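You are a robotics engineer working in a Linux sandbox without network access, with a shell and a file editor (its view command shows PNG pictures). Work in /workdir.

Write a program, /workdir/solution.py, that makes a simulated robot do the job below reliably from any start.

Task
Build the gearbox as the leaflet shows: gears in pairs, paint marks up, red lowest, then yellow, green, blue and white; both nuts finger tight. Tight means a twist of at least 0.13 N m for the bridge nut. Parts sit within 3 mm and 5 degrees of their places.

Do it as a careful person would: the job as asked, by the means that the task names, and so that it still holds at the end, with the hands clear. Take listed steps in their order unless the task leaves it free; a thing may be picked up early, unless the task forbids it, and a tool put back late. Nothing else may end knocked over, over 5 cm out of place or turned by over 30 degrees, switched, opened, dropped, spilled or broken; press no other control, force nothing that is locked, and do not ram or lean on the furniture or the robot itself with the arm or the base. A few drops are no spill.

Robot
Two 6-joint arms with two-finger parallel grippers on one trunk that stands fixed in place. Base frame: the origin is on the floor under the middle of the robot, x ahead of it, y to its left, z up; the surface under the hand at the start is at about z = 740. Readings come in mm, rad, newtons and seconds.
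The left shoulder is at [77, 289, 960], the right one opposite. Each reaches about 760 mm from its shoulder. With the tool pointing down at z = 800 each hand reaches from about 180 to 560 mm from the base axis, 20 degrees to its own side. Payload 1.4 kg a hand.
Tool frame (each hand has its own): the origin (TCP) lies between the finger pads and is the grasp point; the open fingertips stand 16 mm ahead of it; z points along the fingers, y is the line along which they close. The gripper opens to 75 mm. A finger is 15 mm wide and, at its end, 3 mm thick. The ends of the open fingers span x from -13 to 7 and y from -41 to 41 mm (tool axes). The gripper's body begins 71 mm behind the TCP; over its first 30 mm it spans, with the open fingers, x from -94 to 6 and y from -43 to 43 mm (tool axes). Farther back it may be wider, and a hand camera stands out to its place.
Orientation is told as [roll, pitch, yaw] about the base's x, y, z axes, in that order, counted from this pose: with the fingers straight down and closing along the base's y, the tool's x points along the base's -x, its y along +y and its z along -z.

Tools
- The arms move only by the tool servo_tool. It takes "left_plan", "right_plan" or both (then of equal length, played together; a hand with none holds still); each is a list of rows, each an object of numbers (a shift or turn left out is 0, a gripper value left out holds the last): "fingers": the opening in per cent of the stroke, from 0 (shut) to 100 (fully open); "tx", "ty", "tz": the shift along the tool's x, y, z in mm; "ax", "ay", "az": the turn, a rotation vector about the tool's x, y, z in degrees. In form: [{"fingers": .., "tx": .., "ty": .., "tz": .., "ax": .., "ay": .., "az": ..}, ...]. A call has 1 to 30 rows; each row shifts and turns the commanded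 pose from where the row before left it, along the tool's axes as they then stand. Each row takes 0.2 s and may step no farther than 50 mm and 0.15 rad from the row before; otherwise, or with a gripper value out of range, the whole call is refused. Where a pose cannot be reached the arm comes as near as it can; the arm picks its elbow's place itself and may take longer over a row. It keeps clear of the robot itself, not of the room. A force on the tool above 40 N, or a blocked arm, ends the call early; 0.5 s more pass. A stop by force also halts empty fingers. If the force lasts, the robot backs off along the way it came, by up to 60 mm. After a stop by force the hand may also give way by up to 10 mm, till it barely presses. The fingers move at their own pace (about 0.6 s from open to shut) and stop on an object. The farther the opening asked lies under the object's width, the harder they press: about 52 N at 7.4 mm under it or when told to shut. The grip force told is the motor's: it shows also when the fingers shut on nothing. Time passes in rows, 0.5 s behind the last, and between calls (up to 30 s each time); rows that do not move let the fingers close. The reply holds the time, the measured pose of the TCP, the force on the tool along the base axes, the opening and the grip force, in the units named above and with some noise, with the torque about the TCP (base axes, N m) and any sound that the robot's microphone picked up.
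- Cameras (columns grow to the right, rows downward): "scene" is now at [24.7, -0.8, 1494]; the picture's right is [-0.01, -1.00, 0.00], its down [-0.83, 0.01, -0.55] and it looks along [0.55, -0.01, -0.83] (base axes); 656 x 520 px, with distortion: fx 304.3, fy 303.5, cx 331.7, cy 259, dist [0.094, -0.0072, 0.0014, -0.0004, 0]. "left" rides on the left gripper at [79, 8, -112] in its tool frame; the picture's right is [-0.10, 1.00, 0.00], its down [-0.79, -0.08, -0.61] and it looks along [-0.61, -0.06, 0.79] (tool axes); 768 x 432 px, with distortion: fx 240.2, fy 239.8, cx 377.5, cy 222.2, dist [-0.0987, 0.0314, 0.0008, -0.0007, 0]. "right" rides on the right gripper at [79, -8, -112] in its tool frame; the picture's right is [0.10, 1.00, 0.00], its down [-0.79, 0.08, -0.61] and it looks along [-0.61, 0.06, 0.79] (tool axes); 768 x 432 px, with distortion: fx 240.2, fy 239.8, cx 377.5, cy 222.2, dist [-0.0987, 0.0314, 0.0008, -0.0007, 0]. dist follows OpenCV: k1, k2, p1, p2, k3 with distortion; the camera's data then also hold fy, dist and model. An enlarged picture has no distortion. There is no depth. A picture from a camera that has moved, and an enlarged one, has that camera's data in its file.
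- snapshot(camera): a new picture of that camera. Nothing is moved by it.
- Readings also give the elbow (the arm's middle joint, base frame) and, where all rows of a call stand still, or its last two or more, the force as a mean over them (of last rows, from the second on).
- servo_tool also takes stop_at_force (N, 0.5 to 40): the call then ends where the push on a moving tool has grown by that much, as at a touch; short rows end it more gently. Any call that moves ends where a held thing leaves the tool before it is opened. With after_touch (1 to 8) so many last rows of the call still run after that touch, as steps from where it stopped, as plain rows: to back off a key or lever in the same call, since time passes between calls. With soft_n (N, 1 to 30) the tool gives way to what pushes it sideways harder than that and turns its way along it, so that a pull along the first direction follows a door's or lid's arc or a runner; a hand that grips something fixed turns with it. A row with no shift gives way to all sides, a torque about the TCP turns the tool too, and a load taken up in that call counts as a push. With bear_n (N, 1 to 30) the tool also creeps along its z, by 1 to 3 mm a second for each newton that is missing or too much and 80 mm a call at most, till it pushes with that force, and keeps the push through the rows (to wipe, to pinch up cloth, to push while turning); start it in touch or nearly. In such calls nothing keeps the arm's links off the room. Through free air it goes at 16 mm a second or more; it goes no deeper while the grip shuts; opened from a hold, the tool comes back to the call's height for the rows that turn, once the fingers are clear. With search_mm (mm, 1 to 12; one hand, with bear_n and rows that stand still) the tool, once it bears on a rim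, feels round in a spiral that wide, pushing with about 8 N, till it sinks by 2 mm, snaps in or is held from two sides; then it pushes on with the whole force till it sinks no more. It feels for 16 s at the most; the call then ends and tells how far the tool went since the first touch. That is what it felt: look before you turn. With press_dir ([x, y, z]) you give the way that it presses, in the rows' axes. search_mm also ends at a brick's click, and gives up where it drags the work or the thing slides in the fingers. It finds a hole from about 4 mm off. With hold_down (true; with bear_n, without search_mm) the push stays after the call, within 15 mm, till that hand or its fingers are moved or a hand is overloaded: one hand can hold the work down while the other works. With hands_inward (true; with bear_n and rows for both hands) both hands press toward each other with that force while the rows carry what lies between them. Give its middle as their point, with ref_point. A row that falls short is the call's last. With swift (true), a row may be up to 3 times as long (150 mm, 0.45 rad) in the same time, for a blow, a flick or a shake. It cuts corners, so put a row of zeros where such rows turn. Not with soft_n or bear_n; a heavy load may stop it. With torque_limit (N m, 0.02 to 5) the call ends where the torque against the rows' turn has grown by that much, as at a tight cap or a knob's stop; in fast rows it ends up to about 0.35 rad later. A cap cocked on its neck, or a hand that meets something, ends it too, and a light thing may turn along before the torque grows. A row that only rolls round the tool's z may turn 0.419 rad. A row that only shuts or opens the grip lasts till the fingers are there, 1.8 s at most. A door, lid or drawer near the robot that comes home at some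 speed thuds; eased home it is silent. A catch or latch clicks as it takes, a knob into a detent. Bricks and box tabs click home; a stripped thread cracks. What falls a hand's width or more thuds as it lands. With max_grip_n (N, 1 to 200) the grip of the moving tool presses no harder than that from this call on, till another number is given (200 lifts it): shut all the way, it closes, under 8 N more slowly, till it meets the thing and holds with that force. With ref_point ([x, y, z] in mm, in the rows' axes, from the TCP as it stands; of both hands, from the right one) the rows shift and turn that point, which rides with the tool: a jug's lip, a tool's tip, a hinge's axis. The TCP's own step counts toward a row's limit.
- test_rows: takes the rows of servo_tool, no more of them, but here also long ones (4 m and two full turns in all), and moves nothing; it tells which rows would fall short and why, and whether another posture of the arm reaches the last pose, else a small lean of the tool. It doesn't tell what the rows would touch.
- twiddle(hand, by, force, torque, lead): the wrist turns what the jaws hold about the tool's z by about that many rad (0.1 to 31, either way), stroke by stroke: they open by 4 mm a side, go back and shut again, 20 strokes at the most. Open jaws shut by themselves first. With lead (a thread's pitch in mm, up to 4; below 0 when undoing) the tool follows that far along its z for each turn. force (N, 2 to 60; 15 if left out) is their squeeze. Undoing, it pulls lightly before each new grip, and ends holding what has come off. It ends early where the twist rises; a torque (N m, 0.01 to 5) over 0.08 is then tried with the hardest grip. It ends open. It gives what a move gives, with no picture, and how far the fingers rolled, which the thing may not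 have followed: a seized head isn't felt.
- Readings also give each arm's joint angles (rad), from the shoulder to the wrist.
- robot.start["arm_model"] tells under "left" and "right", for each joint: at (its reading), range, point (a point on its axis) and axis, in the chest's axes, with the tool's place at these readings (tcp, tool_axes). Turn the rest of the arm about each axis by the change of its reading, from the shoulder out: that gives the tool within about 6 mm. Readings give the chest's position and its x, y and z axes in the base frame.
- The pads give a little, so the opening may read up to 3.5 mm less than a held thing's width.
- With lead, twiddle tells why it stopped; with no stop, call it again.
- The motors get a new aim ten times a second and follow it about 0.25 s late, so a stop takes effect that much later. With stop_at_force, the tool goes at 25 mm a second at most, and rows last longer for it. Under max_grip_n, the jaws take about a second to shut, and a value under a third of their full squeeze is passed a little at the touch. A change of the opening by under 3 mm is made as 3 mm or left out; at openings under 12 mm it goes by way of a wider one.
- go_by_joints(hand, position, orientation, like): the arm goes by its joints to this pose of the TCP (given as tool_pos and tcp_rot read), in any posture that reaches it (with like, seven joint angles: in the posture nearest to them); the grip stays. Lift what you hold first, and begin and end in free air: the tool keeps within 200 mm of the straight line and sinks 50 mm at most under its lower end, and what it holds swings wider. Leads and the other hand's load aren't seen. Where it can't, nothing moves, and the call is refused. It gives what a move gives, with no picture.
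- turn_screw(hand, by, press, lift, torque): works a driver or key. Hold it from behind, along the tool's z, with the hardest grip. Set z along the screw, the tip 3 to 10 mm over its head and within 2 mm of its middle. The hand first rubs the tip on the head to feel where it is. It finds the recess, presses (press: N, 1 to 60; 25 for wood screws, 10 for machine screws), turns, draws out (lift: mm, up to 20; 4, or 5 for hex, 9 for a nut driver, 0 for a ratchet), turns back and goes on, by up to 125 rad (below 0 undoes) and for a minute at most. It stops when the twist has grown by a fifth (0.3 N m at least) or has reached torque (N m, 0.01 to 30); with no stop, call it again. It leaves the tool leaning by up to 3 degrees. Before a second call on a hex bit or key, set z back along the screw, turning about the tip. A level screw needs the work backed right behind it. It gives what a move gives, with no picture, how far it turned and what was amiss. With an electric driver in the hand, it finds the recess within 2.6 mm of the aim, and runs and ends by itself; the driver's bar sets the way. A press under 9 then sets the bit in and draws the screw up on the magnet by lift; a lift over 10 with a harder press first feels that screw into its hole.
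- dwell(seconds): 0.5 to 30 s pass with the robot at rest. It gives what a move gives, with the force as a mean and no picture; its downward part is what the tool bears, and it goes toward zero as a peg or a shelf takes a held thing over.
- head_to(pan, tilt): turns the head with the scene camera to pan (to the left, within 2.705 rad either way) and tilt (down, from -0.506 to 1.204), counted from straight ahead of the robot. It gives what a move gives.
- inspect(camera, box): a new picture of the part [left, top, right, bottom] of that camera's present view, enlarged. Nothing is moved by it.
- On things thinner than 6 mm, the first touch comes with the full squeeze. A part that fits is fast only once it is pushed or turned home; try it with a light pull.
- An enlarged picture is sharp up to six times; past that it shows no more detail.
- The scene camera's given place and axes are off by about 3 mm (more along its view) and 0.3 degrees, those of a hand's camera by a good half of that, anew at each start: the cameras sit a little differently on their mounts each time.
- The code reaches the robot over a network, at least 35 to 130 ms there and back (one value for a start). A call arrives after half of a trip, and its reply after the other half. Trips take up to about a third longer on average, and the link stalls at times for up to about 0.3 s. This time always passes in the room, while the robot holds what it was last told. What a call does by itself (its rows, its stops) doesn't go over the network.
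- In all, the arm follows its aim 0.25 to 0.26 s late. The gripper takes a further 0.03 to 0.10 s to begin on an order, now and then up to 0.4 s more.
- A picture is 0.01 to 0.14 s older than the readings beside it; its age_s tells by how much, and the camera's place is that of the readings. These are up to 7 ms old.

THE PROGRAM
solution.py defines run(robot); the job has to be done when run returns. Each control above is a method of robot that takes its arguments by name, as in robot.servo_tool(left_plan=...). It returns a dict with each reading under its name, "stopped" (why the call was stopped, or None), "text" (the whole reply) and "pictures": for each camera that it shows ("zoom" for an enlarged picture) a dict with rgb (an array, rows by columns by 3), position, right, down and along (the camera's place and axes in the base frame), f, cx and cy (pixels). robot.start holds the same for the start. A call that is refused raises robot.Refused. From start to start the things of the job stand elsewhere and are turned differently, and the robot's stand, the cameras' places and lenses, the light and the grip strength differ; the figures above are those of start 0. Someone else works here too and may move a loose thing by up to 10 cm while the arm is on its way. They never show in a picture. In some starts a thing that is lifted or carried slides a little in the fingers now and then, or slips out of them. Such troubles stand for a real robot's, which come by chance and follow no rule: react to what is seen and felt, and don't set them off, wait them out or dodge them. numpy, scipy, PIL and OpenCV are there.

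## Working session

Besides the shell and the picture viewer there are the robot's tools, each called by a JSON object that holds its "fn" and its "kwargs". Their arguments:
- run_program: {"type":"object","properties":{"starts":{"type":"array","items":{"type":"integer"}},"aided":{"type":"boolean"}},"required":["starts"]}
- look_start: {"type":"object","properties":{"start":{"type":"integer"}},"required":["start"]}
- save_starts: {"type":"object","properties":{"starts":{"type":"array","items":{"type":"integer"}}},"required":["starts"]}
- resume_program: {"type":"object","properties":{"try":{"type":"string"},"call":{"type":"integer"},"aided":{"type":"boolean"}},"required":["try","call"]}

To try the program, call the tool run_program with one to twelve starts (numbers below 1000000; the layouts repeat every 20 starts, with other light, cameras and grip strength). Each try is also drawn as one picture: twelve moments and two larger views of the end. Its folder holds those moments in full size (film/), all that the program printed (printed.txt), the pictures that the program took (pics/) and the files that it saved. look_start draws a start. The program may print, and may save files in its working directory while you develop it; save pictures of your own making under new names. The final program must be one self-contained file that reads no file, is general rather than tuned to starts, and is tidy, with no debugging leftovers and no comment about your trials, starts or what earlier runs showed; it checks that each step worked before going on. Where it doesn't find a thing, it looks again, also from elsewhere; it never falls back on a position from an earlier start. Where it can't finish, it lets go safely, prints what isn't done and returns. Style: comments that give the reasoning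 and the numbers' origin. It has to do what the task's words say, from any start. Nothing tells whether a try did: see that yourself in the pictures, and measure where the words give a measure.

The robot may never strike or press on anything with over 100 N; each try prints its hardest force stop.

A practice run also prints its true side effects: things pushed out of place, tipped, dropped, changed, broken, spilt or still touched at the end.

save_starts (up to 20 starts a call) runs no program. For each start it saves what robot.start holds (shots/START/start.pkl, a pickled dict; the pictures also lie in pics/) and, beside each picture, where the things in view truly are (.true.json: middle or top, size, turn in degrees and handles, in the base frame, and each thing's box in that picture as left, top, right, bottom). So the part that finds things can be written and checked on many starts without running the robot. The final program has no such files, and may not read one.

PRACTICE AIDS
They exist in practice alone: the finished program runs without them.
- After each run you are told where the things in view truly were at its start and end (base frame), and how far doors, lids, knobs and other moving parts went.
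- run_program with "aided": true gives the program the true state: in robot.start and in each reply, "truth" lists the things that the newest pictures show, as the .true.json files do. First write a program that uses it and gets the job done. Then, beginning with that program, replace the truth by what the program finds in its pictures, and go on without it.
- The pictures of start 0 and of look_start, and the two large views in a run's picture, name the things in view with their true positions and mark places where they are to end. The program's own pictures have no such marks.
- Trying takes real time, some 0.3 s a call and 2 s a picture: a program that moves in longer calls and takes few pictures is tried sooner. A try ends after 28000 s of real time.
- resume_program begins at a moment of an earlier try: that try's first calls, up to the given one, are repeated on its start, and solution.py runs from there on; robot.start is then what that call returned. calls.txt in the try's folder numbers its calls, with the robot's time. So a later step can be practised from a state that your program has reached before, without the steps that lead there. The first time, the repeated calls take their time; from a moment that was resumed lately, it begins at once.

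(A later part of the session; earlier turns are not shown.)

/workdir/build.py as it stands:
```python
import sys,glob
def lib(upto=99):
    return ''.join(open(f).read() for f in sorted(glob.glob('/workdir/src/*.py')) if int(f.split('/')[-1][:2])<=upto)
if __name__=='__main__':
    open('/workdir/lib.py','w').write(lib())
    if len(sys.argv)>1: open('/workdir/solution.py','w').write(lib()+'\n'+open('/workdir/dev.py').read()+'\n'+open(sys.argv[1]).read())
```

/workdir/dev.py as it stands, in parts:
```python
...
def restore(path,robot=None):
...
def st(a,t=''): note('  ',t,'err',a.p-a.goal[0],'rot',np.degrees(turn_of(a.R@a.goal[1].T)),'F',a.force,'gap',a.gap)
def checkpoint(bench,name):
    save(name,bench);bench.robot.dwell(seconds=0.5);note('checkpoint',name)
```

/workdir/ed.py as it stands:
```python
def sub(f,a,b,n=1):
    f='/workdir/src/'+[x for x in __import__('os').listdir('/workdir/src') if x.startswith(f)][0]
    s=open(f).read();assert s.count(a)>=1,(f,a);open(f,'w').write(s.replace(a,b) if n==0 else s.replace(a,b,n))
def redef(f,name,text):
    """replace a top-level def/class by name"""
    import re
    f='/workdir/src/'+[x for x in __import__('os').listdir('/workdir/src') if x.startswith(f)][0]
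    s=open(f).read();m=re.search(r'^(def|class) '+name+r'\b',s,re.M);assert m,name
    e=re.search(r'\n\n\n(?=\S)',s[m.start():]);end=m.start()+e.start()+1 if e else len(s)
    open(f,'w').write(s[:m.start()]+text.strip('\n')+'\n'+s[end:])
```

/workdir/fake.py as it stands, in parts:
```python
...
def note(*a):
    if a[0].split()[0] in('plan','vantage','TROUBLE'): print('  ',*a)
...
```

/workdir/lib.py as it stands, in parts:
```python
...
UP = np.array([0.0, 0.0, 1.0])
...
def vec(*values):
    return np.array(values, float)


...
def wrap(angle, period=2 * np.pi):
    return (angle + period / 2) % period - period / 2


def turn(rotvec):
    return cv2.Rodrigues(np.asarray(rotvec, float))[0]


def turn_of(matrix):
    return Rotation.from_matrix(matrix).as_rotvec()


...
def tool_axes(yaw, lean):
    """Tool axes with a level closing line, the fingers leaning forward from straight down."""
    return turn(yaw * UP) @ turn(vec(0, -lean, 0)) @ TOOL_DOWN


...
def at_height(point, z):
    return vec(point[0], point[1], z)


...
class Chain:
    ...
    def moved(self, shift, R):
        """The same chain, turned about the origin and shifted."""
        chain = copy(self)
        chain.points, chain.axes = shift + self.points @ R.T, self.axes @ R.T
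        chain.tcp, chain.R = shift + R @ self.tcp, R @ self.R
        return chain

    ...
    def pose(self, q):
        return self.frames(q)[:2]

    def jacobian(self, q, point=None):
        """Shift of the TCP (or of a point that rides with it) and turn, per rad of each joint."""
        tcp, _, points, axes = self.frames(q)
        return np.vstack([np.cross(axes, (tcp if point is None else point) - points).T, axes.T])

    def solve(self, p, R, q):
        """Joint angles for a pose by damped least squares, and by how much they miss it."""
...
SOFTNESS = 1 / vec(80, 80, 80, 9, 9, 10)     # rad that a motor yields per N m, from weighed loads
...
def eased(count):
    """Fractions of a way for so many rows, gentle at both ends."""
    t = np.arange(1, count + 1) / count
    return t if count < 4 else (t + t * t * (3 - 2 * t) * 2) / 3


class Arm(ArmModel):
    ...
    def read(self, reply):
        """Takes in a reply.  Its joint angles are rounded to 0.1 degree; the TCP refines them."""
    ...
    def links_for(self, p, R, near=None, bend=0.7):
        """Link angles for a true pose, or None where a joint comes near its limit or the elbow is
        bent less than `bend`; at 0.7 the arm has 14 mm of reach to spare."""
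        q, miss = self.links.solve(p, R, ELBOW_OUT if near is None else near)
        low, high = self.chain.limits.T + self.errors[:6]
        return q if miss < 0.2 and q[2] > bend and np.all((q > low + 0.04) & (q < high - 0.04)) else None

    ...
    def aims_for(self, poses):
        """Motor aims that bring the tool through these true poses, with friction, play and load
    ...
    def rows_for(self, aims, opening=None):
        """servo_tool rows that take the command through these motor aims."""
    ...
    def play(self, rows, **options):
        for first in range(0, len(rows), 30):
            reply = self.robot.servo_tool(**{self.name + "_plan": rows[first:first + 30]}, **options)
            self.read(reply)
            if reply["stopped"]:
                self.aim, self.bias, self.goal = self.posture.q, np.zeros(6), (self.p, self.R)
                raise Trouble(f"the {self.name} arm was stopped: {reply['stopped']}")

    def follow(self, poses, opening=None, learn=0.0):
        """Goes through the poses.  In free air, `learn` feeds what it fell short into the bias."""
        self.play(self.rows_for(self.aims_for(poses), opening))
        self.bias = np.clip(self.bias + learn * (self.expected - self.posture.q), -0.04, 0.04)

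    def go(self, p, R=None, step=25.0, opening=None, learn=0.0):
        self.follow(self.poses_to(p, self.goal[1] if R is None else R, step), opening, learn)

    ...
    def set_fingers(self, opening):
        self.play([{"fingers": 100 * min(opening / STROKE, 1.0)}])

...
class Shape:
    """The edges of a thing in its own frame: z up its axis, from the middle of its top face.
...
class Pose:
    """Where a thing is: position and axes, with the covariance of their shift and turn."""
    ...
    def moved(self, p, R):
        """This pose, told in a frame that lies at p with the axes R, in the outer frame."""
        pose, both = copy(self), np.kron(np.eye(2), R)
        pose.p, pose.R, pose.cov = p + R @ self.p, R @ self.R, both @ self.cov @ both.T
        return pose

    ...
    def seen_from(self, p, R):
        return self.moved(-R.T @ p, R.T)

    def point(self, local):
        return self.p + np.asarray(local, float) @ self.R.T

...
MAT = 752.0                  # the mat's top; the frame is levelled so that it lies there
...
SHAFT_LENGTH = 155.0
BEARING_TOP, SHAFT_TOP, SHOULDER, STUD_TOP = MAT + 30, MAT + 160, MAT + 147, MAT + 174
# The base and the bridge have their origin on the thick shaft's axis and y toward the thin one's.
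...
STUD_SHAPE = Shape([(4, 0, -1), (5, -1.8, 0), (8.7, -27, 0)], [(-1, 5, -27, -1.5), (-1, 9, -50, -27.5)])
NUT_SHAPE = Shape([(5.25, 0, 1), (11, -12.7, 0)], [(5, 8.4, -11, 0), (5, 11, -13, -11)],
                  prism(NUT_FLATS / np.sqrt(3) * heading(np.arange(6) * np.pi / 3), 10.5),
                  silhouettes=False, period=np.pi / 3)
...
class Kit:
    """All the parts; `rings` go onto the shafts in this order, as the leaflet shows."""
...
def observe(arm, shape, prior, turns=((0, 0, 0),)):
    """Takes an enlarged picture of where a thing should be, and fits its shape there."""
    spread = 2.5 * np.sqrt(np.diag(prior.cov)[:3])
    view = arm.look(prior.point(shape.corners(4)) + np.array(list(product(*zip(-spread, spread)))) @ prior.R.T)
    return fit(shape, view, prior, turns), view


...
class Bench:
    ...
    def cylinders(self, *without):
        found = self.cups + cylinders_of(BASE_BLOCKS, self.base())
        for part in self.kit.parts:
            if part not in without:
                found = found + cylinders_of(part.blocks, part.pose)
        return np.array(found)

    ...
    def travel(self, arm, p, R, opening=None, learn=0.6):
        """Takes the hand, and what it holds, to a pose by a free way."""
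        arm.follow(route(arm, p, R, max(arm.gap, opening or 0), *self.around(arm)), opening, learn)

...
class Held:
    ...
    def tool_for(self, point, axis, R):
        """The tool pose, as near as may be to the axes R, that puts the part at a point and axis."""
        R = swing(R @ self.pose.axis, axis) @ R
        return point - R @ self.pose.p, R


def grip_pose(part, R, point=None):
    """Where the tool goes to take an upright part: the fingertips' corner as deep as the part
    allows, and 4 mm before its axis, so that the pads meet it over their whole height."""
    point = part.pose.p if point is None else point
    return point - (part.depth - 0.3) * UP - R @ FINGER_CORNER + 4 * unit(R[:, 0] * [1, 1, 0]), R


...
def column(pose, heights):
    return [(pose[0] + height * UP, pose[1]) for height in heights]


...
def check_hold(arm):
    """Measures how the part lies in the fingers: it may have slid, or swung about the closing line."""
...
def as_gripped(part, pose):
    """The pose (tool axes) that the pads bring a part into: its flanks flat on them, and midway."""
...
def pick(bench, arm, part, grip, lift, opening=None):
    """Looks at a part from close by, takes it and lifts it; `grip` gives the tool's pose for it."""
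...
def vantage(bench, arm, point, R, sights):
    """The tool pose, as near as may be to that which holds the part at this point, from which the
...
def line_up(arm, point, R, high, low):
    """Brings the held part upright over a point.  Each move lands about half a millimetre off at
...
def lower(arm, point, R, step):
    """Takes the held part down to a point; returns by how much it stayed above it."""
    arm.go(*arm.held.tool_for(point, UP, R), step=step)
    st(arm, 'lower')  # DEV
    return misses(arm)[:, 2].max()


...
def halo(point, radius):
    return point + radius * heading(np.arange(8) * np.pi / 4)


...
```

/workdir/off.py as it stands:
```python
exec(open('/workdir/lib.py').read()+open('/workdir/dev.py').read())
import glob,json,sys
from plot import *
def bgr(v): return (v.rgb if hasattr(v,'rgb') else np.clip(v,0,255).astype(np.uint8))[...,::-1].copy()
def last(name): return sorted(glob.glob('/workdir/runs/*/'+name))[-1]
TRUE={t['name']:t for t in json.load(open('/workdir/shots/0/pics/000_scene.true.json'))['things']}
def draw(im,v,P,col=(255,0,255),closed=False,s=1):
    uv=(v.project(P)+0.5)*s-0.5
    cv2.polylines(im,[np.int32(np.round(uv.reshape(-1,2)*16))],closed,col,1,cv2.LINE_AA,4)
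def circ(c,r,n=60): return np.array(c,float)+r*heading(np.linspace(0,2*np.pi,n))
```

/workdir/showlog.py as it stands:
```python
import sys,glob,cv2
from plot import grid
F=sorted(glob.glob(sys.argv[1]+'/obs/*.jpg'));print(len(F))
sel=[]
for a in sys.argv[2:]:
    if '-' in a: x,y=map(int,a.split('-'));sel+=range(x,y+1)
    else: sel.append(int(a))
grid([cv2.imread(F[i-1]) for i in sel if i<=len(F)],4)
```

```bash
cd /workdir && cat runs/024_start6/log.txt | cut -c1-200; python showlog.py runs/024_start6 1-16
```

```text
plan (np.float64(5.25), 12.0, <<run_path>.Arm object at 0x7fb5f3882fd0>, 1, 0.75, np.float64(-0.22499999999999998))
  obs 1 0.80 [591.34 -61.26 762.95] d [ 0.38 -3.71 -1.04] [-0.37  0.07 -0.41] t 638
   at err [-0.99 -1.8  -1.84] rot [-0.16  0.5  -0.12] F [-5.5 -1.1  1.2] gap 59.5
  obs 2 0.57 [ 567.   -133.15  788.29] d [ 1.82  2.05 -0.36] [ -1.04   0.88 -12.71] t 644
  obs 3 0.83 [609.25  62.52 784.76] d [-1.74  0.61  0.42] [  1.73   0.98 167.8 ] t 644
held bridge [-1.84 -0.55  2.33] [-0.84 -0.25 -0.73] gap 43.8
vantage [-50.  70.  20.]
  obs 4 0.55 [468.18  66.42 925.82] d [ 2.62 -0.78 -0.18] [-0.01  0.02 -0.  ] t 650
  obs 5 0.54 [ 467.88 -132.71  926.01] d [2.11 0.09 0.01] [-0.01  0.02  0.  ] t 650
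studs apart 199.12150329013033
  obs 6 0.60 [467.98   4.91 911.62] d [ 0.12 -1.21 -0.38] [-0.19  0.58  0.  ] t 650
lean [-0.11  0.62  0.62]
  obs 7 0.45 [465.79 -55.01 912.01] d [ 0.   -0.04  0.01] [-0.96 -0.42  0.  ] t 650
lean [-2.2   2.69  1.01]
  obs 8 0.76 [ 395.25 -179.72  977.43] d [0.01 0.94 0.09] [-0.52  0.31 -0.07] t 650
  obs 9 0.82 [395.44  20.39 976.21] d [-0.05  0.12  0.6 ] [  0.59   0.42 179.95] t 650
held bridge [-0.65 -0.    0.85] [-0.07 -0.01  0.07] gap 43.8
line_up 0.3 at 31
   lower err [-0.13 -0.29 -0.66] rot [ 0.08 -0.12 -0.13] F [ 2.6  0.3 -1.1] gap 43.8
  obs 10 0.76 [ 467.07 -133.14  928.27] d [-0.48 -0.15  0.04] [-0.19 -0.14 -0.27] t 660
  obs 11 0.81 [467.76  66.96 928.34] d [-0.24  0.1   0.74] [  0.02  -0.17 179.8 ] t 660
held bridge [-0.06 -0.    0.15] [-0.06 -0.04  0.13] gap 43.8
height [17.34 16.97]
   lower err [ 0.15  0.93 12.57] rot [ 0.3  -0.36 -0.01] F [ 4.4 -0.8  4.6] gap 43.8
  obs 12 0.66 [ 467.57 -132.12  919.87] d [-0.47 -0.37 -0.23] [ 0.13 -0.42 -0.08] t 663
  obs 13 0.74 [467.63  67.94 920.42] d [-0.21  0.06  0.1 ] [ -0.63  -0.31 179.98] t 663
held bridge [-0.05  0.   -0.07] [-0.01  0.08 -0.03] gap 43.8
height [9.41 8.73]
vantage [-40.  70.  20.]
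  obs 14 0.56 [469.16  66.26 925.43] d [ 0.99 -1.04 -0.57] [-0.02  0.02 -0.  ] t 667
  obs 15 0.62 [ 468.71 -133.42  925.78] d [ 0.83 -0.71 -0.22] [-0.01 -0.    0.  ] t 667
studs apart 199.67650616741344
  obs 16 0.55 [468.74   4.01 911.49] d [ 0.88 -2.12 -0.51] [-0.37  0.53  0.  ] t 667
lean [-0.28  0.43  0.71]
  obs 17 0.60 [467.16 -56.35 911.86] d [ 1.37 -1.38 -0.14] [-1.09 -0.34 -0.  ] t 667
lean [-1.72  2.06  1.08]
  obs 18 0.74 [ 397.05 -171.34  976.77] d [-0.08 -0.12  0.06] [-0.39 -0.37 -0.24] t 667
  obs 19 0.84 [398.03  28.75 975.93] d [0.15 0.1  0.53] [ -0.52   0.28 179.72] t 667
held bridge [ 0.01 -0.02  0.04] [-0.06 -0.03  0.08] gap 43.8
line_up 0.4 at 37
   lower err [-0.31 -0.23  1.16] rot [-0.01  0.07  0.03] F [-0.3 -0.6 -1.7] gap 43.8
  obs 20 0.79 [ 467.8  -133.9   929.93] d [-0.64 -0.25 -0.03] [-0.3   0.03 -0.15] t 674
  obs 21 0.82 [468.05  66.19 929.57] d [-0.28  0.09  0.69] [  0.14   0.02 179.93] t 674
held bridge [-0.    0.01  0.05] [0.04 0.   0.02] gap 43.8
height [18.79 18.84]
   lower err [-0.04  0.78  2.76] rot [ 0.36 -0.02  0.01] F [ 0.4  0.4 -1.5] gap 43.8
  obs 22 0.70 [ 468.03 -132.93  910.09] d [-0.66 -0.33  0.11] [ 0.13 -0.01 -0.11] t 676
  obs 23 0.69 [468.24  67.14 910.97] d [-0.16  0.07  0.42] [  0.06  -0.48 179.94] t 676
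held bridge [-0.05 -0.   -0.04] [-0.02  0.05  0.02] gap 43.8
height [ 0.19 -0.89]
checkpoint bridged
23
```

View /workdir/pics/m.png

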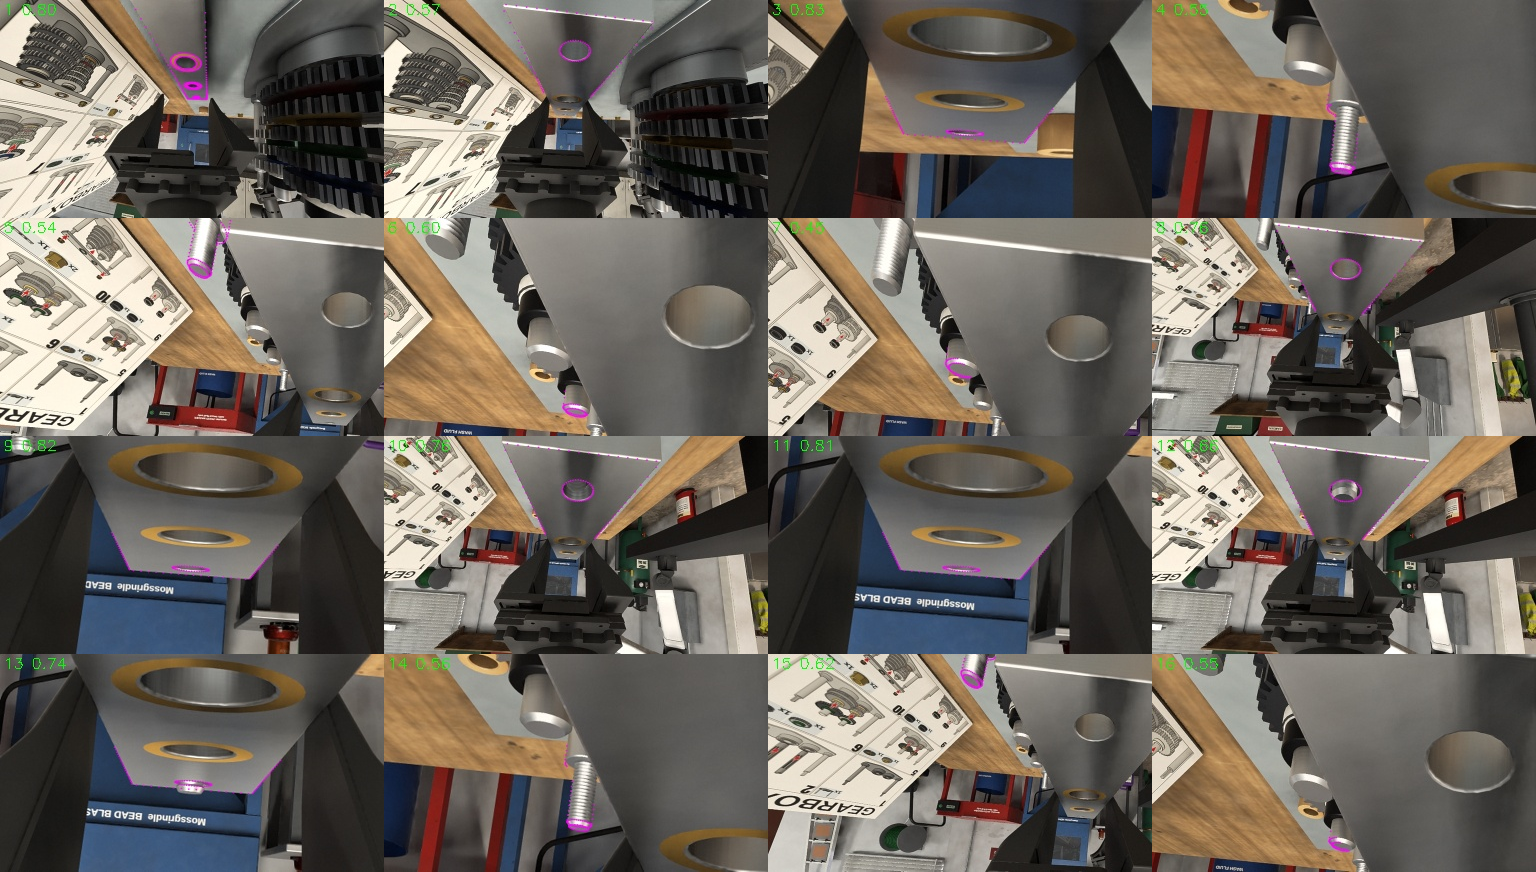

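```bash
cd /workdir && tail -1 runs/024_start6/calls.txt; python - <<'E'
from ed import *
sub('45','MAT + 147, MAT + 174','MAT + 146.5, MAT + 174')
E
python build.py; cat > t36.py <<'E'
exec(open('off.py').read())
b=restore('runs/024_start6/bridged.pkl');nut=b.kit.nuts[0];seat=b.kit.bridge.pose
cyl=b.cylinders(nut)
def rng(a,P,lean,hs,bend=.7):
    s=''
    for yaw in range(-150,151,10):
        ok=all(a.links_for(*g,bend=bend) is not None for g in column(grip_pose(nut,tool_axes(np.radians(yaw),lean),P),hs))
        s+='#' if ok else '|' if yaw==0 else '.'
    return s
for a in b.arms:
  for y in (125,-75):
    P=seat.point((0,y,13))
    for lean in (.1,.15,.2,.25,.3,.35,.45,.55,.65,.75):
        r=rng(a,P,lean,(0,16))
        if '#' in r: print(a.name[0],y,'%.2f'%lean,r,rng(a,P,lean,(0,16),.55),rng(a,P,lean,(35,)))
a=b.arms[0]
for n in b.kit.nuts:
  for lean in (.15,.25,.35,.45): print(n.name,lean,rng(a,n.pose.p,lean,(0,35)))
for P in ((350,-30,765),(380,-30,765),(340,0,765)):
 for a in b.arms:
  for lean in (.15,.35): print(P,a.name,lean,rng(a,vec(*P),lean,(0,35)))
E
python t36.py
```

```text
493 685.6 s dwell
l 125 0.20 ........##########............. .....###############........... ...............|...............
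l 125 0.25 .....###############........... .....###############........... ........#########..............
l 125 0.30 .....###############........... .....###############........... ......#############............
l 125 0.35 ....#################.......... ....#################.......... .....###############...........
l 125 0.45 ....#################.......... ....#################.......... .....###############...........
l 125 0.55 ....#################.......... ....#################.......... .....###############...........
l 125 0.65 ....#################.......... ....#################.......... .....###############...........
l 125 0.75 ....#################.......... ....#################.......... .....###############...........
l -75 0.65 ..........##...|............... ........#####..|............... ...............|...............
l -75 0.75 .......#######.|............... .......########|............... ........######.|...............
r 125 0.55 ...............|.######........ ...............|#######........ ...............|..###..........
r 125 0.65 ...............#########....... ...............##########...... ...............|########.......
r 125 0.75 ..............###########...... ..............###########...... ...............##########......
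r -75 0.10 ......#########|....#########.. ......#######################.. ...............|...............
r -75 0.15 ........####################... ........####################... .............####.####.........
r -75 0.20 ........###################.... ........###################.... ...........##############......
r -75 0.25 .........##################.... .........##################.... ..........###############......
r -75 0.30 .........##################.... .........##################.... ..........###############......
r -75 0.35 .........##################.... .........##################.... ..........################.....
r -75 0.45 .........#################..... .........#################..... ..........################.....
r -75 0.55 .........#################..... .........#################..... ..........################.....
r -75 0.65 .........#################..... .........#################..... ..........################.....
r -75 0.75 .........#################..... .........#################..... ..........################.....
first nut 0.15 ....########################...
first nut 0.25 ....#######################....
first nut 0.35 .....######################....
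first nut 0.45 .....######################....
second nut 0.15 ....########################...
second nut 0.25 ....#######################....
second nut 0.35 .....######################....
second nut 0.45 .....######################....
(350, -30, 765) left 0.15 #######################........
(350, -30, 765) left 0.35 ######################.........
(350, -30, 765) right 0.15 ........#######################
(350, -30, 765) right 0.35 ........#######################
(380, -30, 765) left 0.15 #######################........
(380, -30, 765) left 0.35 ######################.........
(380, -30, 765) right 0.15 ........#######################
(380, -30, 765) right 0.35 ........#######################
(340, 0, 765) left 0.15 #######################........
(340, 0, 765) left 0.35 ######################.........
(340, 0, 765) right 0.15 ........#######################
(340, 0, 765) right 0.35 .........######################
```

```bash
cd /workdir && cat > e14.py <<'E'
def fresh(b):
    k=Kit()
    for p,o in zip(k.parts,b.kit.parts): p.pose=o.pose
    b.kit=k;return b
def flat_grip(nut,pose,yaw,lean):
    own=np.arctan2(pose.R[1,0],pose.R[0,0])
    return grip_pose(nut,tool_axes(yaw+wrap(own-yaw,np.pi/3),lean),pose.p)
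def run(robot):
    b=fresh(restore('/workdir/runs/024_start6/bridged.pkl',robot));nut=b.kit.nuts[0];a=b.arms[0]
    nut.depth=9
    lean,yaw0=.3,np.radians(30)
    pick(b,a,nut,lambda pose:flat_grip(nut,pose,0,lean),25)
    top=at_height(b.kit.bridge.pose.point((0,125,0)),STUD_TOP);R=tool_axes(yaw0,lean)
    b.travel(a,*vantage(b,a,top+25*UP,R,halo(top,8)))
    stud=Shape(STUD_SHAPE.rims[:2],[(-1,5,-15,-1.5)])
    top=observe(a,stud,Pose(top,shift=(3,3,1),tilt=.005))[0].p
    check_hold(a)
    a.go(*a.held.tool_for(top+25*UP,UP,R),step=15,learn=.6)
    line_up(a,top+13*UP,R,9,3)
    note('short',lower(a,top+7*UP,R,2));check_hold(a);note('nut',a.held.pose.moved(a.p,a.R).p-top)
    b.top=top;checkpoint(b,'nut_on')
    z=7
    for k in range(4):
        n=15
        poses=[a.held.tool_for(top+(z-.5*t)*UP,UP,tool_axes(yaw0-t*2*np.pi/3,lean)) for t in eased(n+3)]
        a.follow(poses);st(a,'turned');note(a.torque,[l for l in a.reply['text'].split('\n') if 'sound' in l or 'hear' in l])
        check_hold(a);pose=a.held.pose.moved(a.p,a.R);note('nut',pose.p-top,np.degrees(turn_of(pose.R)))
        held,a.held=a.held,None
        a.set_fingers(27);st(a,'open')
        z=pose.p[2]-top[2]
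        a.follow([grip_pose(nut,tool_axes(yaw0-(1-t)*2*np.pi/3,lean),top+z*UP) for t in eased(n+3)],learn=.5);st(a,'back')
        pose=observe(a,NUT_SHAPE,Pose(pose.p,pose.R,1.5,.03,.05))[0];note('nut',pose.p-top,np.degrees(turn_of(pose.R)))
        a.set_fingers(0);st(a,'shut')
        held.pose=as_gripped(nut,pose.seen_from(a.p,a.R));a.held=held;z=pose.p[2]-top[2]-2
    checkpoint(b,'nut4')
E
python build.py e14.py
```

```text
(no output)
```

{"fn": "resume_program", "kwargs": {"try": "024_start6", "call": 493}}

```text
start 6: the program ran to its end; ended at 757 s after 40 calls; force stops 0; side effects: bridge nut0 is still touched; picture: runs/025_start6/film.png
truly, at the start (base frame, mm): thin gear shaft middle [590.0, 225.0, 829.0], turned -90.0 degrees; small thrust collar middle [360.0, 65.0, 756.0], turned -90.0 degrees; red marked bright gear middle [495.0, 240.0, 761.0], turned -90.0 degrees; yellow marked bright gear middle [375.0, 150.0, 761.0], turned -90.0 degrees; green marked bright gear middle [585.0, 150.0, 761.0], turned -90.0 degrees; blue marked bright gear middle [485.0, 160.0, 761.0], turned -90.0 degrees; white marked bright gear middle [390.0, 250.0, 761.0], turned -90.0 degrees; small shaft sleeve middle [355.0, 0.0, 758.0], turned -90.0 degrees; thick gear shaft middle [590.0, -295.0, 829.0], turned -90.0 degrees; large thrust collar middle [360.0, -125.0, 756.0], turned -90.0 degrees; red marked dark gear middle [375.0, -225.0, 761.0], turned -90.0 degrees; yellow marked dark gear middle [510.0, -355.0, 761.0], turned -90.0 degrees; green marked dark gear middle [490.0, -235.0, 761.0], turned -90.0 degrees; blue marked dark gear middle [395.0, -345.0, 761.0], turned -90.0 degrees; white marked dark gear middle [587.0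, -210.0, 761.0], turned -90.0 degrees; large shaft sleeve middle [355.0, -60.0, 758.0], turned -90.0 degrees
truly, at the end (base frame, mm): thin gear shaft middle [475.0, 8.0, 834.0], turned -117.0 degrees; small thrust collar middle [475.0, 8.0, 786.0], turned -115.0 degrees; red marked bright gear middle [475.0, 8.0, 799.0], turned -133.0 degrees; yellow marked bright gear middle [475.0, 8.0, 818.0], turned -129.0 degrees; green marked bright gear middle [475.0, 8.0, 837.0], turned -139.0 degrees; blue marked bright gear middle [475.0, 8.0, 856.0], turned -79.0 degrees; white marked bright gear middle [475.0, 8.0, 875.0], turned -131.0 degrees; small shaft sleeve middle [475.0, 8.0, 891.0], turned -79.0 degrees; thick gear shaft middle [475.0, -53.0, 835.0], turned -59.0 degrees; red marked dark gear middle [475.0, -54.0, 799.0], turned -44.0 degrees; yellow marked dark gear middle [475.0, -53.0, 818.0], turned -24.0 degrees; green marked dark gear middle [474.0, -53.0, 837.0], turned -40.0 degrees; blue marked dark gear middle [474.0, -53.0, 856.0], turned -23.0 degrees; white marked dark gear middle [474.0, -53.0, 875.0], turned -41.0 degrees; large shaft sleeve middle [474.0, -53.0, 891.0], turned -170.0 degrees; bearing bridge middle [475.0, -29.0, 904.0], turned -90.0 degrees
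```

```bash
cd /workdir && cat runs/025_start6/log.txt | cut -c1-200; python showlog.py runs/025_start6 1-16
```

```text
  obs 1 0.83 [508.32 312.77 764.09] d [-0.05  1.07 -0.89] [ 0.03  0.12 -0.3 ] t 689
   at err [ 0.67 -0.12  0.58] rot [ 0.15 -0.23 -0.13] F [-3.5  0.1  1.7] gap 32.6
  obs 2 0.83 [505.98 312.22 785.31] d [ 0.13 -0.21 -0.38] [ 0.03  0.63 -0.43] t 694
held first nut [-0.36 -0.43  0.14] [ 0.05 -0.05 -0.02] gap 16.0
vantage [ 0.  0. 10.]
  obs 3 0.68 [469.44  68.85 925.27] d [ 0.28  2.27 -0.73] [-0.02  0.02  0.  ] t 699
  obs 4 0.75 [465.6   64.53 961.45] d [-0.11 -0.9  -0.48] [-0.32  0.21 29.41] t 699
held first nut [-0.13 -0.03  0.33] [ 0.1   0.06 -0.05] gap 16.0
line_up 0.6 at 9
   lower err [-0.07 -0.94 -0.12] rot [-0.25 -0.07 -0.01] F [ 6.4 -3.3  1.5] gap 16.0
short -0.12147516796958513
  obs 5 0.78 [468.97  67.67 931.83] d [-0.41 -0.21 -0.32] [-0.18  0.08 29.88] t 703
held first nut [ 0.04 -0.01 -0.02] [-0.03  0.12  0.12] gap 16.0
nut [-0.47 -1.18  6.55]
checkpoint nut_on
   turned err [-1.4  -0.81 -0.59] rot [-0.43  0.17  0.4 ] F [-2.8  0.6 -1.5] gap 16.0
[0.08 0.13 0.1 ] []
  obs 6 0.84 [469.1   68.04 930.85] d [ 1.06  0.06 -0.36] [ -0.71  -0.22 -89.77] t 710
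held first nut [-0.03 -0.01  0.14] [ 0.16 -0.14  0.02] gap 16.0
nut [-0.35 -0.81  5.57] [ -0.71  -0.22 -89.77]
   open err [-0.04 -0.08  1.19] rot [-0.5  -0.01  0.13] F [-6.9  2.3 -3.4] gap 26.9
   back err [ 0.63 -0.33  1.8 ] rot [-0.27 -0.34 -0.13] F [-9.4  6.3 -2.8] gap 26.9
  obs 7 0.84 [468.58  67.39 930.77] d [-0.52 -0.65 -0.07] [ -0.27  -0.07 -89.84] t 716
nut [-0.86 -1.46  5.5 ] [ -0.27  -0.07 -89.84]
   shut err [ 0.52 -0.31  2.1 ] rot [-0.15 -0.4  -0.17] F [ 0.6 -0.3  1.5] gap 16.0
   turned err [-0.71 -0.87  1.53] rot [-0.31  0.16  0.29] F [-8.9  2.8 -0.7] gap 16.0
[-0.13 -0.06  0.03] []
  obs 8 0.83 [469.11  67.82 930.1 ] d [ 0.4  -0.1   0.29] [  0.39   0.95 150.21] t 722
held first nut [-0.43 -0.49 -0.19] [ 0.26 -0.28  0.01] gap 16.0
nut [-0.34 -1.03  4.82] [  0.39   0.95 150.21]
   open err [0.21 0.08 1.64] rot [-0.33  0.04  0.03] F [-0.1 -0.2  1.4] gap 26.9
   back err [ 1.43 -1.12  1.96] rot [-0.09 -0.29 -0.19] F [ 5.7 -3.8  2.8] gap 26.9
  obs 9 0.83 [468.83  67.31 930.43] d [-0.28 -0.51  0.33] [  0.11   0.23 150.26] t 729
nut [-0.61 -1.54  5.16] [  0.11   0.23 150.26]
   shut err [ 0.35 -0.58  1.58] rot [ 0.2  -0.1  -0.33] F [-5.5  4.4 -0.5] gap 16.0
   turned err [-1.13 -1.2   1.45] rot [-0.7  -0.13  0.47] F [-6.8  2.7 -0.2] gap 16.0
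[0.03 0.17 0.07] []
  obs 10 0.84 [469.2   67.91 929.17] d [ 0.86  0.39 -0.22] [-0.6   0.4  30.37] t 735
held first nut [ 0.06 -0.44  0.13] [ 0.39  0.04 -0.02] gap 16.0
nut [-0.24 -0.94  3.9 ] [-0.6   0.4  30.37]
   open err [-0.43 -0.37  1.17] rot [-0.59 -0.01  0.15] F [-4.6  1.2 -1.5] gap 26.9
   back err [-0.49  0.23  0.03] rot [-0.06 -0.01 -0.05] F [-6.4  5.6 -3.1] gap 26.9
  obs 11 0.82 [468.69  67.31 929.55] d [-0.51 -0.61  0.38] [-0.18  0.18 30.2 ] t 742
nut [-0.75 -1.54  4.28] [-0.18  0.18 30.2 ]
   shut err [-0.08 -0.54  0.09] rot [-0.05 -0.23 -0.11] F [-1.5  1.1 -0.6] gap 16.0
   turned err [-0.68 -0.34  2.  ] rot [-0.51  0.03  0.38] F [-1.1 -0.3  0.1] gap 16.0
[-0.02 -0.02  0.06] []
  obs 12 0.84 [469.2   67.94 929.02] d [ 0.44 -0.5  -0.04] [ -0.73  -0.21 -89.77] t 748
held first nut [-0.6  -0.47 -0.17] [ 0.29 -0.13  0.02] gap 16.0
nut [-0.24 -0.91  3.75] [ -0.73  -0.21 -89.77]
   open err [0.05 0.24 1.89] rot [-0.41 -0.13  0.11] F [-1.2  0.   0.1] gap 26.9
   back err [ 0.05  0.2  -0.22] rot [ 0.14 -0.12  0.  ] F [-7.6  5.7 -4. ] gap 26.9
  obs 13 0.86 [468.53  67.26 929.12] d [-0.67 -0.68  0.09] [ -0.23  -0.07 -89.73] t 755
nut [-0.91 -1.59  3.84] [ -0.23  -0.07 -89.73]
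   shut err [ 0.19 -0.44  0.07] rot [ 0.11 -0.22 -0.06] F [-0.7  1.2  0.3] gap 16.0
checkpoint nut4
13
```

View /workdir/pics/m.png

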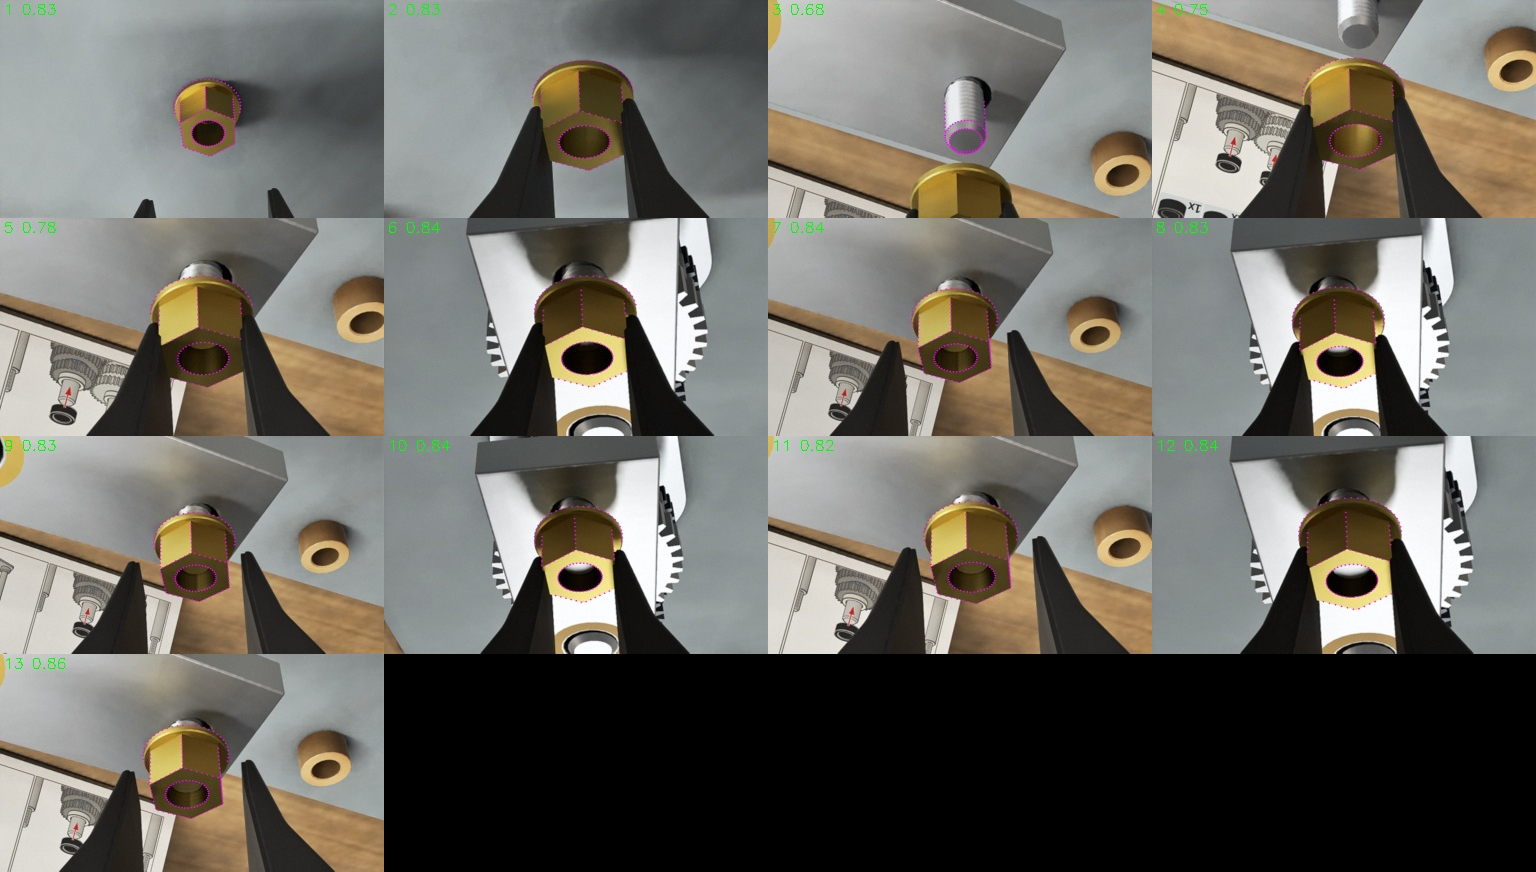

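```bash
cd /workdir && tail -1 runs/025_start6/calls.txt; cat > e15.py <<'E'
def run(robot):
    b=restore('/workdir/runs/025_start6/nut4.pkl',robot);nut=b.kit.nuts[0];a=b.arms[0]
    lean,yaw0=.3,np.radians(30);top=b.top+vec(-.5,-1.2,0);z=3.8;a.held=None
    brief=lambda r:[l for l in r['text'].split('\n') if not l.startswith(('right','chest','head','left_elbow','left_joint','left_tool','left_tcp','clock'))]
    for k in range(16):
        poses=[grip_pose(nut,tool_axes(yaw0-t*2*np.pi/3,lean),top+(z-1-.5*t)*UP) for t in eased(28)]
        rows=a.rows_for(a.aims_for(poses))
        r=robot.servo_tool(left_plan=rows,torque_limit=.15);a.read(r)
        note(k,'torque',a.torque,'yaw %.1f'%np.degrees(np.arctan2(-a.R[0,1],a.R[1,1])),'gap',a.gap,r['stopped'])
        if r['stopped']: break
        a.set_fingers(27)
        a.follow([grip_pose(nut,tool_axes(yaw0-(1-t)*2*np.pi/3,lean),top+(z-.5)*UP) for t in eased(18)],learn=.5)
        pose=observe(a,NUT_SHAPE,Pose(top+(z-.5)*UP,turn(yaw0*UP),1.5,.03,.05))[0];note('nut',pose.p-top,np.degrees(turn_of(pose.R)))
        z=pose.p[2]-top[2]
        a.set_fingers(0)
    note(brief(r))
    a.aim,a.bias,a.goal=a.posture.q,np.zeros(6),(a.p,a.R)
    checkpoint(b,'stopped');a.read(robot.dwell(seconds=.5))
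    note('torque',a.torque,'yaw %.1f'%np.degrees(np.arctan2(-a.R[0,1],a.R[1,1])),'gap',a.gap)
    for k in range(14):
        R=turn(-.015*UP);a.go(top+R@(a.goal[0]-top),R@a.goal[1]) if k==0 else a.play(a.rows_for([a.aim+np.linalg.solve(a.chain.jacobian(a.aim),np.r_[np.cross(-.015*UP,a.p-top),-.015*UP])]))
        pose=observe(a,NUT_SHAPE,Pose(top+(z-.3)*UP,turn(np.arctan2(-a.R[0,1],a.R[1,1])*UP),1.5,.03,.05))[0]
        note('torque',a.torque,'yaw %.1f'%np.degrees(np.arctan2(-a.R[0,1],a.R[1,1])),'gap',a.gap,'wind',(a.aim-a.posture.q)/SOFTNESS,[l for l in brief(a.reply) if not l.startswith('left')])
E
python build.py e15.py
```

```text
533 757.0 s dwell
```

{"fn": "resume_program", "kwargs": {"try": "025_start6", "call": 533}}

```text
start 6: the program ran to its end; ended at 1018 s after 101 calls; force stops 0; side effects: bridge nut0 is still touched; picture: runs/026_start6/film.png
truly, at the start (base frame, mm): thin gear shaft middle [590.0, 225.0, 829.0], turned -90.0 degrees; small thrust collar middle [360.0, 65.0, 756.0], turned -90.0 degrees; red marked bright gear middle [495.0, 240.0, 761.0], turned -90.0 degrees; yellow marked bright gear middle [375.0, 150.0, 761.0], turned -90.0 degrees; green marked bright gear middle [585.0, 150.0, 761.0], turned -90.0 degrees; blue marked bright gear middle [485.0, 160.0, 761.0], turned -90.0 degrees; white marked bright gear middle [390.0, 250.0, 761.0], turned -90.0 degrees; small shaft sleeve middle [355.0, 0.0, 758.0], turned -90.0 degrees; thick gear shaft middle [590.0, -295.0, 829.0], turned -90.0 degrees; large thrust collar middle [360.0, -125.0, 756.0], turned -90.0 degrees; red marked dark gear middle [375.0, -225.0, 761.0], turned -90.0 degrees; yellow marked dark gear middle [510.0, -355.0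, 761.0], turned -90.0 degrees; green marked dark gear middle [490.0, -235.0, 761.0], turned -90.0 degrees; blue marked dark gear middle [395.0, -345.0, 761.0], turned -90.0 degrees; white marked dark gear middle [587.0, -210.0, 761.0], turned -90.0 degrees; large shaft sleeve middle [355.0, -60.0, 758.0], turned -90.0 degrees
truly, at the end (base frame, mm): thin gear shaft middle [475.0, 8.0, 834.0], turned -118.0 degrees; small thrust collar middle [475.0, 8.0, 786.0], turned -116.0 degrees; red marked bright gear middle [475.0, 8.0, 799.0], turned -133.0 degrees; yellow marked bright gear middle [475.0, 8.0, 818.0], turned -129.0 degrees; green marked bright gear middle [476.0, 8.0, 837.0], turned -139.0 degrees; blue marked bright gear middle [475.0, 8.0, 856.0], turned -79.0 degrees; white marked bright gear middle [475.0, 8.0, 875.0], turned -131.0 degrees; thick gear shaft middle [475.0, -54.0, 834.0], turned -59.0 degrees; red marked dark gear middle [475.0, -54.0, 799.0], turned -45.0 degrees; yellow marked dark gear middle [475.0, -54.0, 818.0], turned -24.0 degrees; green marked dark gear middle [475.0, -54.0, 837.0], turned -40.0 degrees; blue marked dark gear middle [475.0, -54.0, 856.0], turned -23.0 degrees; white marked dark gear middle [475.0, -54.0, 875.0], turned -41.0 degrees; large shaft sleeve middle [475.0, -54.0, 891.0], turned -170.0 degrees; bearing bridge middle [475.0, -29.0, 904.0], turned -90.0 degrees; bridge nut middle [476.0, 70.0, 917.0], turned -72.0 degrees
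```

```bash
cd /workdir && awk '/checkpoint/{f=1} f||!/obs/' runs/026_start6/log.txt | cut -c1-700
```

```text
0 torque [ 0.01 -0.06  0.1 ] yaw -89.6 gap 16.0 None
nut [-0.23 -0.25  3.59] [-0.01  0.18 30.18]
1 torque [-0.02 -0.17  0.07] yaw -89.8 gap 16.0 None
nut [-0.1  -0.17  2.89] [-0.03  0.18 30.21]
2 torque [ 0.   -0.03  0.07] yaw -89.6 gap 16.0 None
nut [-0.14 -0.11  2.65] [-0.06  0.09 30.22]
3 torque [ 0.03 -0.03  0.11] yaw -89.6 gap 16.0 None
nut [-0.34 -0.56  1.75] [-0.03  0.24 30.51]
4 torque [ 0.06 -0.01  0.08] yaw -89.3 gap 16.0 None
nut [-0.08 -0.54  1.89] [-0.06  0.16 30.47]
5 torque [ 0.1  -0.06  0.07] yaw -89.5 gap 16.0 None
nut [-0.22 -0.47  0.94] [-0.06  0.24 30.34]
6 torque [-0.07 -0.1   0.06] yaw -89.4 gap 16.0 None
nut [0.18 0.21 0.4 ] [-0.1   0.15 30.63]
7 torque [0.01 0.   0.05] yaw -89.0 gap 16.0 None
nut [ 0.08 -0.03 -0.08] [ 0.01  0.1  30.81]
8 torque [ 0.01 -0.06  0.08] yaw -89.7 gap 16.0 None
nut [-0.09 -0.52 -0.26] [ 0.01  0.11 30.28]
9 torque [-0.06 -0.18  0.03] yaw -89.7 gap 16.0 None
nut [-0.17 -0.37 -0.68] [ 0.02  0.14 30.12]
10 torque [-0.02  0.03  0.03] yaw -89.3 gap 16.0 None
nut [-0.06 -0.47 -1.53] [-0.04  0.17 30.55]
11 torque [-0.03 -0.01  0.06] yaw -89.3 gap 16.0 None
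nut [-0.2  -0.42 -1.9 ] [-0.03  0.12 30.57]
12 torque [0.05 0.   0.08] yaw -89.6 gap 16.0 None
nut [ 0.   -0.28 -2.53] [-0.07  0.21 30.39]
13 torque [0.11 0.03 0.14] yaw -89.2 gap 16.0 None
nut [-0.03 -0.61 -2.72] [-0.16  0.26 30.7 ]
14 torque [ 0.01 -0.03 -0.08] yaw 27.6 gap 16.0 stopped in row 3 (left hand): the torque grew by the amount asked; the commanded pose is now the measured one
['left_ft_force: [-6.2, 4.0, -2.7]', 'left_torque: [0.01, -0.03, -0.08]', 'left_finger_gap: 16.0', 'left_gripper_force: 53.0', "left joints allow a turn about the tool's z of: [3.142, -1.047]", 'stopped in row 3 (left hand): the torque grew by the amount asked; the commanded pose is now the measured one']
checkpoint stopped
torque [-0.01 -0.04 -0.02] yaw 27.6 gap 16.0
  obs 15 0.71 [469.13  67.39 922.92] d [ 0.19 -0.26  0.67] [-0.09  0.34 27.56] t 1005
torque [0.12 0.06 0.1 ] yaw 27.5 gap 16.0 wind [-0.1  -0.99  0.68 -0.09 -0.06 -0.19] []
  obs 16 0.68 [469.07  67.53 923.09] d [ 0.13 -0.12  0.83] [-0.15  0.33 27.13] t 1006
torque [0.21 0.15 0.08] yaw 27.2 gap 16.0 wind [-0.1  -0.87  0.53 -0.1  -0.08 -0.28] []
  obs 17 0.71 [469.09  67.55 922.69] d [ 0.15 -0.1   0.43] [-0.16  0.52 26.2 ] t 1007
torque [ 0.14 -0.09  0.17] yaw 26.2 gap 16.0 wind [-0.03 -0.79  0.23 -0.06 -0.07 -0.25] []
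  obs 18 0.70 [468.95  67.62 922.56] d [ 0.01 -0.03  0.3 ] [-0.12  0.46 25.81] t 1008
torque [ 0.02 -0.01  0.12] yaw 25.8 gap 16.0 wind [-0.09 -0.84  0.29 -0.08 -0.09 -0.33] []
  obs 19 0.70 [469.08  67.67 923.04] d [0.14 0.02 0.79] [-0.07  0.42 24.7 ] t 1009
torque [0.02 0.04 0.12] yaw 24.7 gap 16.0 wind [-0.14 -0.72  0.27 -0.07 -0.1  -0.29] []
  obs 20 0.68 [469.03  67.53 922.69] d [ 0.09 -0.12  0.44] [-0.13  0.51 24.17] t 1010
torque [ 0.06 -0.05  0.16] yaw 24.2 gap 16.0 wind [-0.14 -0.97  0.57 -0.1  -0.11 -0.36] []
  obs 21 0.69 [468.92  67.4  922.75] d [-0.02 -0.25  0.5 ] [-0.17  0.46 23.3 ] t 1011
torque [ 0.04 -0.02  0.18] yaw 23.3 gap 16.0 wind [-0.16 -1.04  0.75 -0.12 -0.11 -0.36] []
  obs 22 0.69 [468.8   67.31 922.63] d [-0.14 -0.34  0.38] [-0.19  0.57 22.31] t 1012
torque [ 0.03 -0.03  0.16] yaw 22.2 gap 16.0 wind [-0.17 -0.98  0.66 -0.11 -0.11 -0.32] []
  obs 23 0.69 [469.23  67.2  923.11] d [ 0.29 -0.45  0.86] [-0.15  0.33 21.4 ] t 1013
torque [0.07 0.02 0.17] yaw 21.4 gap 16.0 wind [-0.19 -1.14  1.01 -0.13 -0.13 -0.32] []
  obs 24 0.69 [468.74  67.39 922.54] d [-0.2  -0.26  0.29] [-0.16  0.48 20.74] t 1014
torque [-0.06 -0.03  0.19] yaw 20.6 gap 16.0 wind [-0.21 -1.02  0.69 -0.12 -0.13 -0.34] []
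  obs 25 0.68 [469.01  67.3  922.96] d [ 0.07 -0.35  0.7 ] [-0.13  0.47 19.92] t 1015
torque [0.   0.09 0.18] yaw 19.9 gap 16.0 wind [-0.26 -1.06  0.87 -0.12 -0.14 -0.36] []
  obs 26 0.69 [468.85  67.49 922.52] d [-0.1  -0.16  0.26] [-0.07  0.59 19.41] t 1016
torque [-0.05 -0.04  0.21] yaw 19.3 gap 16.0 wind [-0.23 -1.12  0.9  -0.14 -0.15 -0.4 ] []
  obs 27 0.65 [468.78  67.37 922.83] d [-0.16 -0.28  0.58] [-0.16  0.45 18.27] t 1016
torque [ 0.05 -0.08  0.23] yaw 18.2 gap 16.0 wind [-0.2  -1.25  1.18 -0.16 -0.14 -0.36] []
  obs 28 0.66 [468.96  67.28 922.9 ] d [ 0.02 -0.37  0.65] [-0.09  0.45 17.68] t 1018
torque [0.05 0.11 0.26] yaw 17.6 gap 16.0 wind [-0.29 -1.3   1.26 -0.16 -0.17 -0.41] []
```

```bash
cd /workdir && grep -n dwell runs/026_start6/calls.txt | tail -3; cat > e16.py <<'E'
def run(robot):
    b=restore('/workdir/runs/026_start6/stopped.pkl',robot);nut=b.kit.nuts[0];a=b.arms[0]
    top=b.top+vec(-.5,-1.2,0);z=-2.7
    brief=lambda r:[l for l in r['text'].split('\n') if not l.startswith(('right','chest','head','left','clock'))]
    a.read(robot.start);y0=np.arctan2(-a.R[0,1],a.R[1,1])
    for k in range(1,30):
        a.follow([grip_pose(nut,tool_axes(y0-.06*(k-1+t),.3),top+z*UP) for t in (.5,1)])
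        T=[a.torque]
        for i in range(3): T.append(np.array(robot.dwell(seconds=.5)['left_torque']))
        note('cmd %.1f'%np.degrees(y0-.06*k),'torque',np.array(T)[:,2],'yaw %.1f'%np.degrees(np.arctan2(-a.R[0,1],a.R[1,1])),'gap',a.gap,'wind',(a.aim-a.posture.q)[5]/SOFTNESS[5],brief(a.reply))
        if k%4==0: observe(a,NUT_SHAPE,Pose(top+(z-.3)*UP,turn(np.arctan2(-a.R[0,1],a.R[1,1])*UP),1.5,.03,.05))
E
python build.py e16.py
```

```text
533:533 757.0 s dwell
605:605 1003.2 s dwell
606:606 1004.3 s dwell
```

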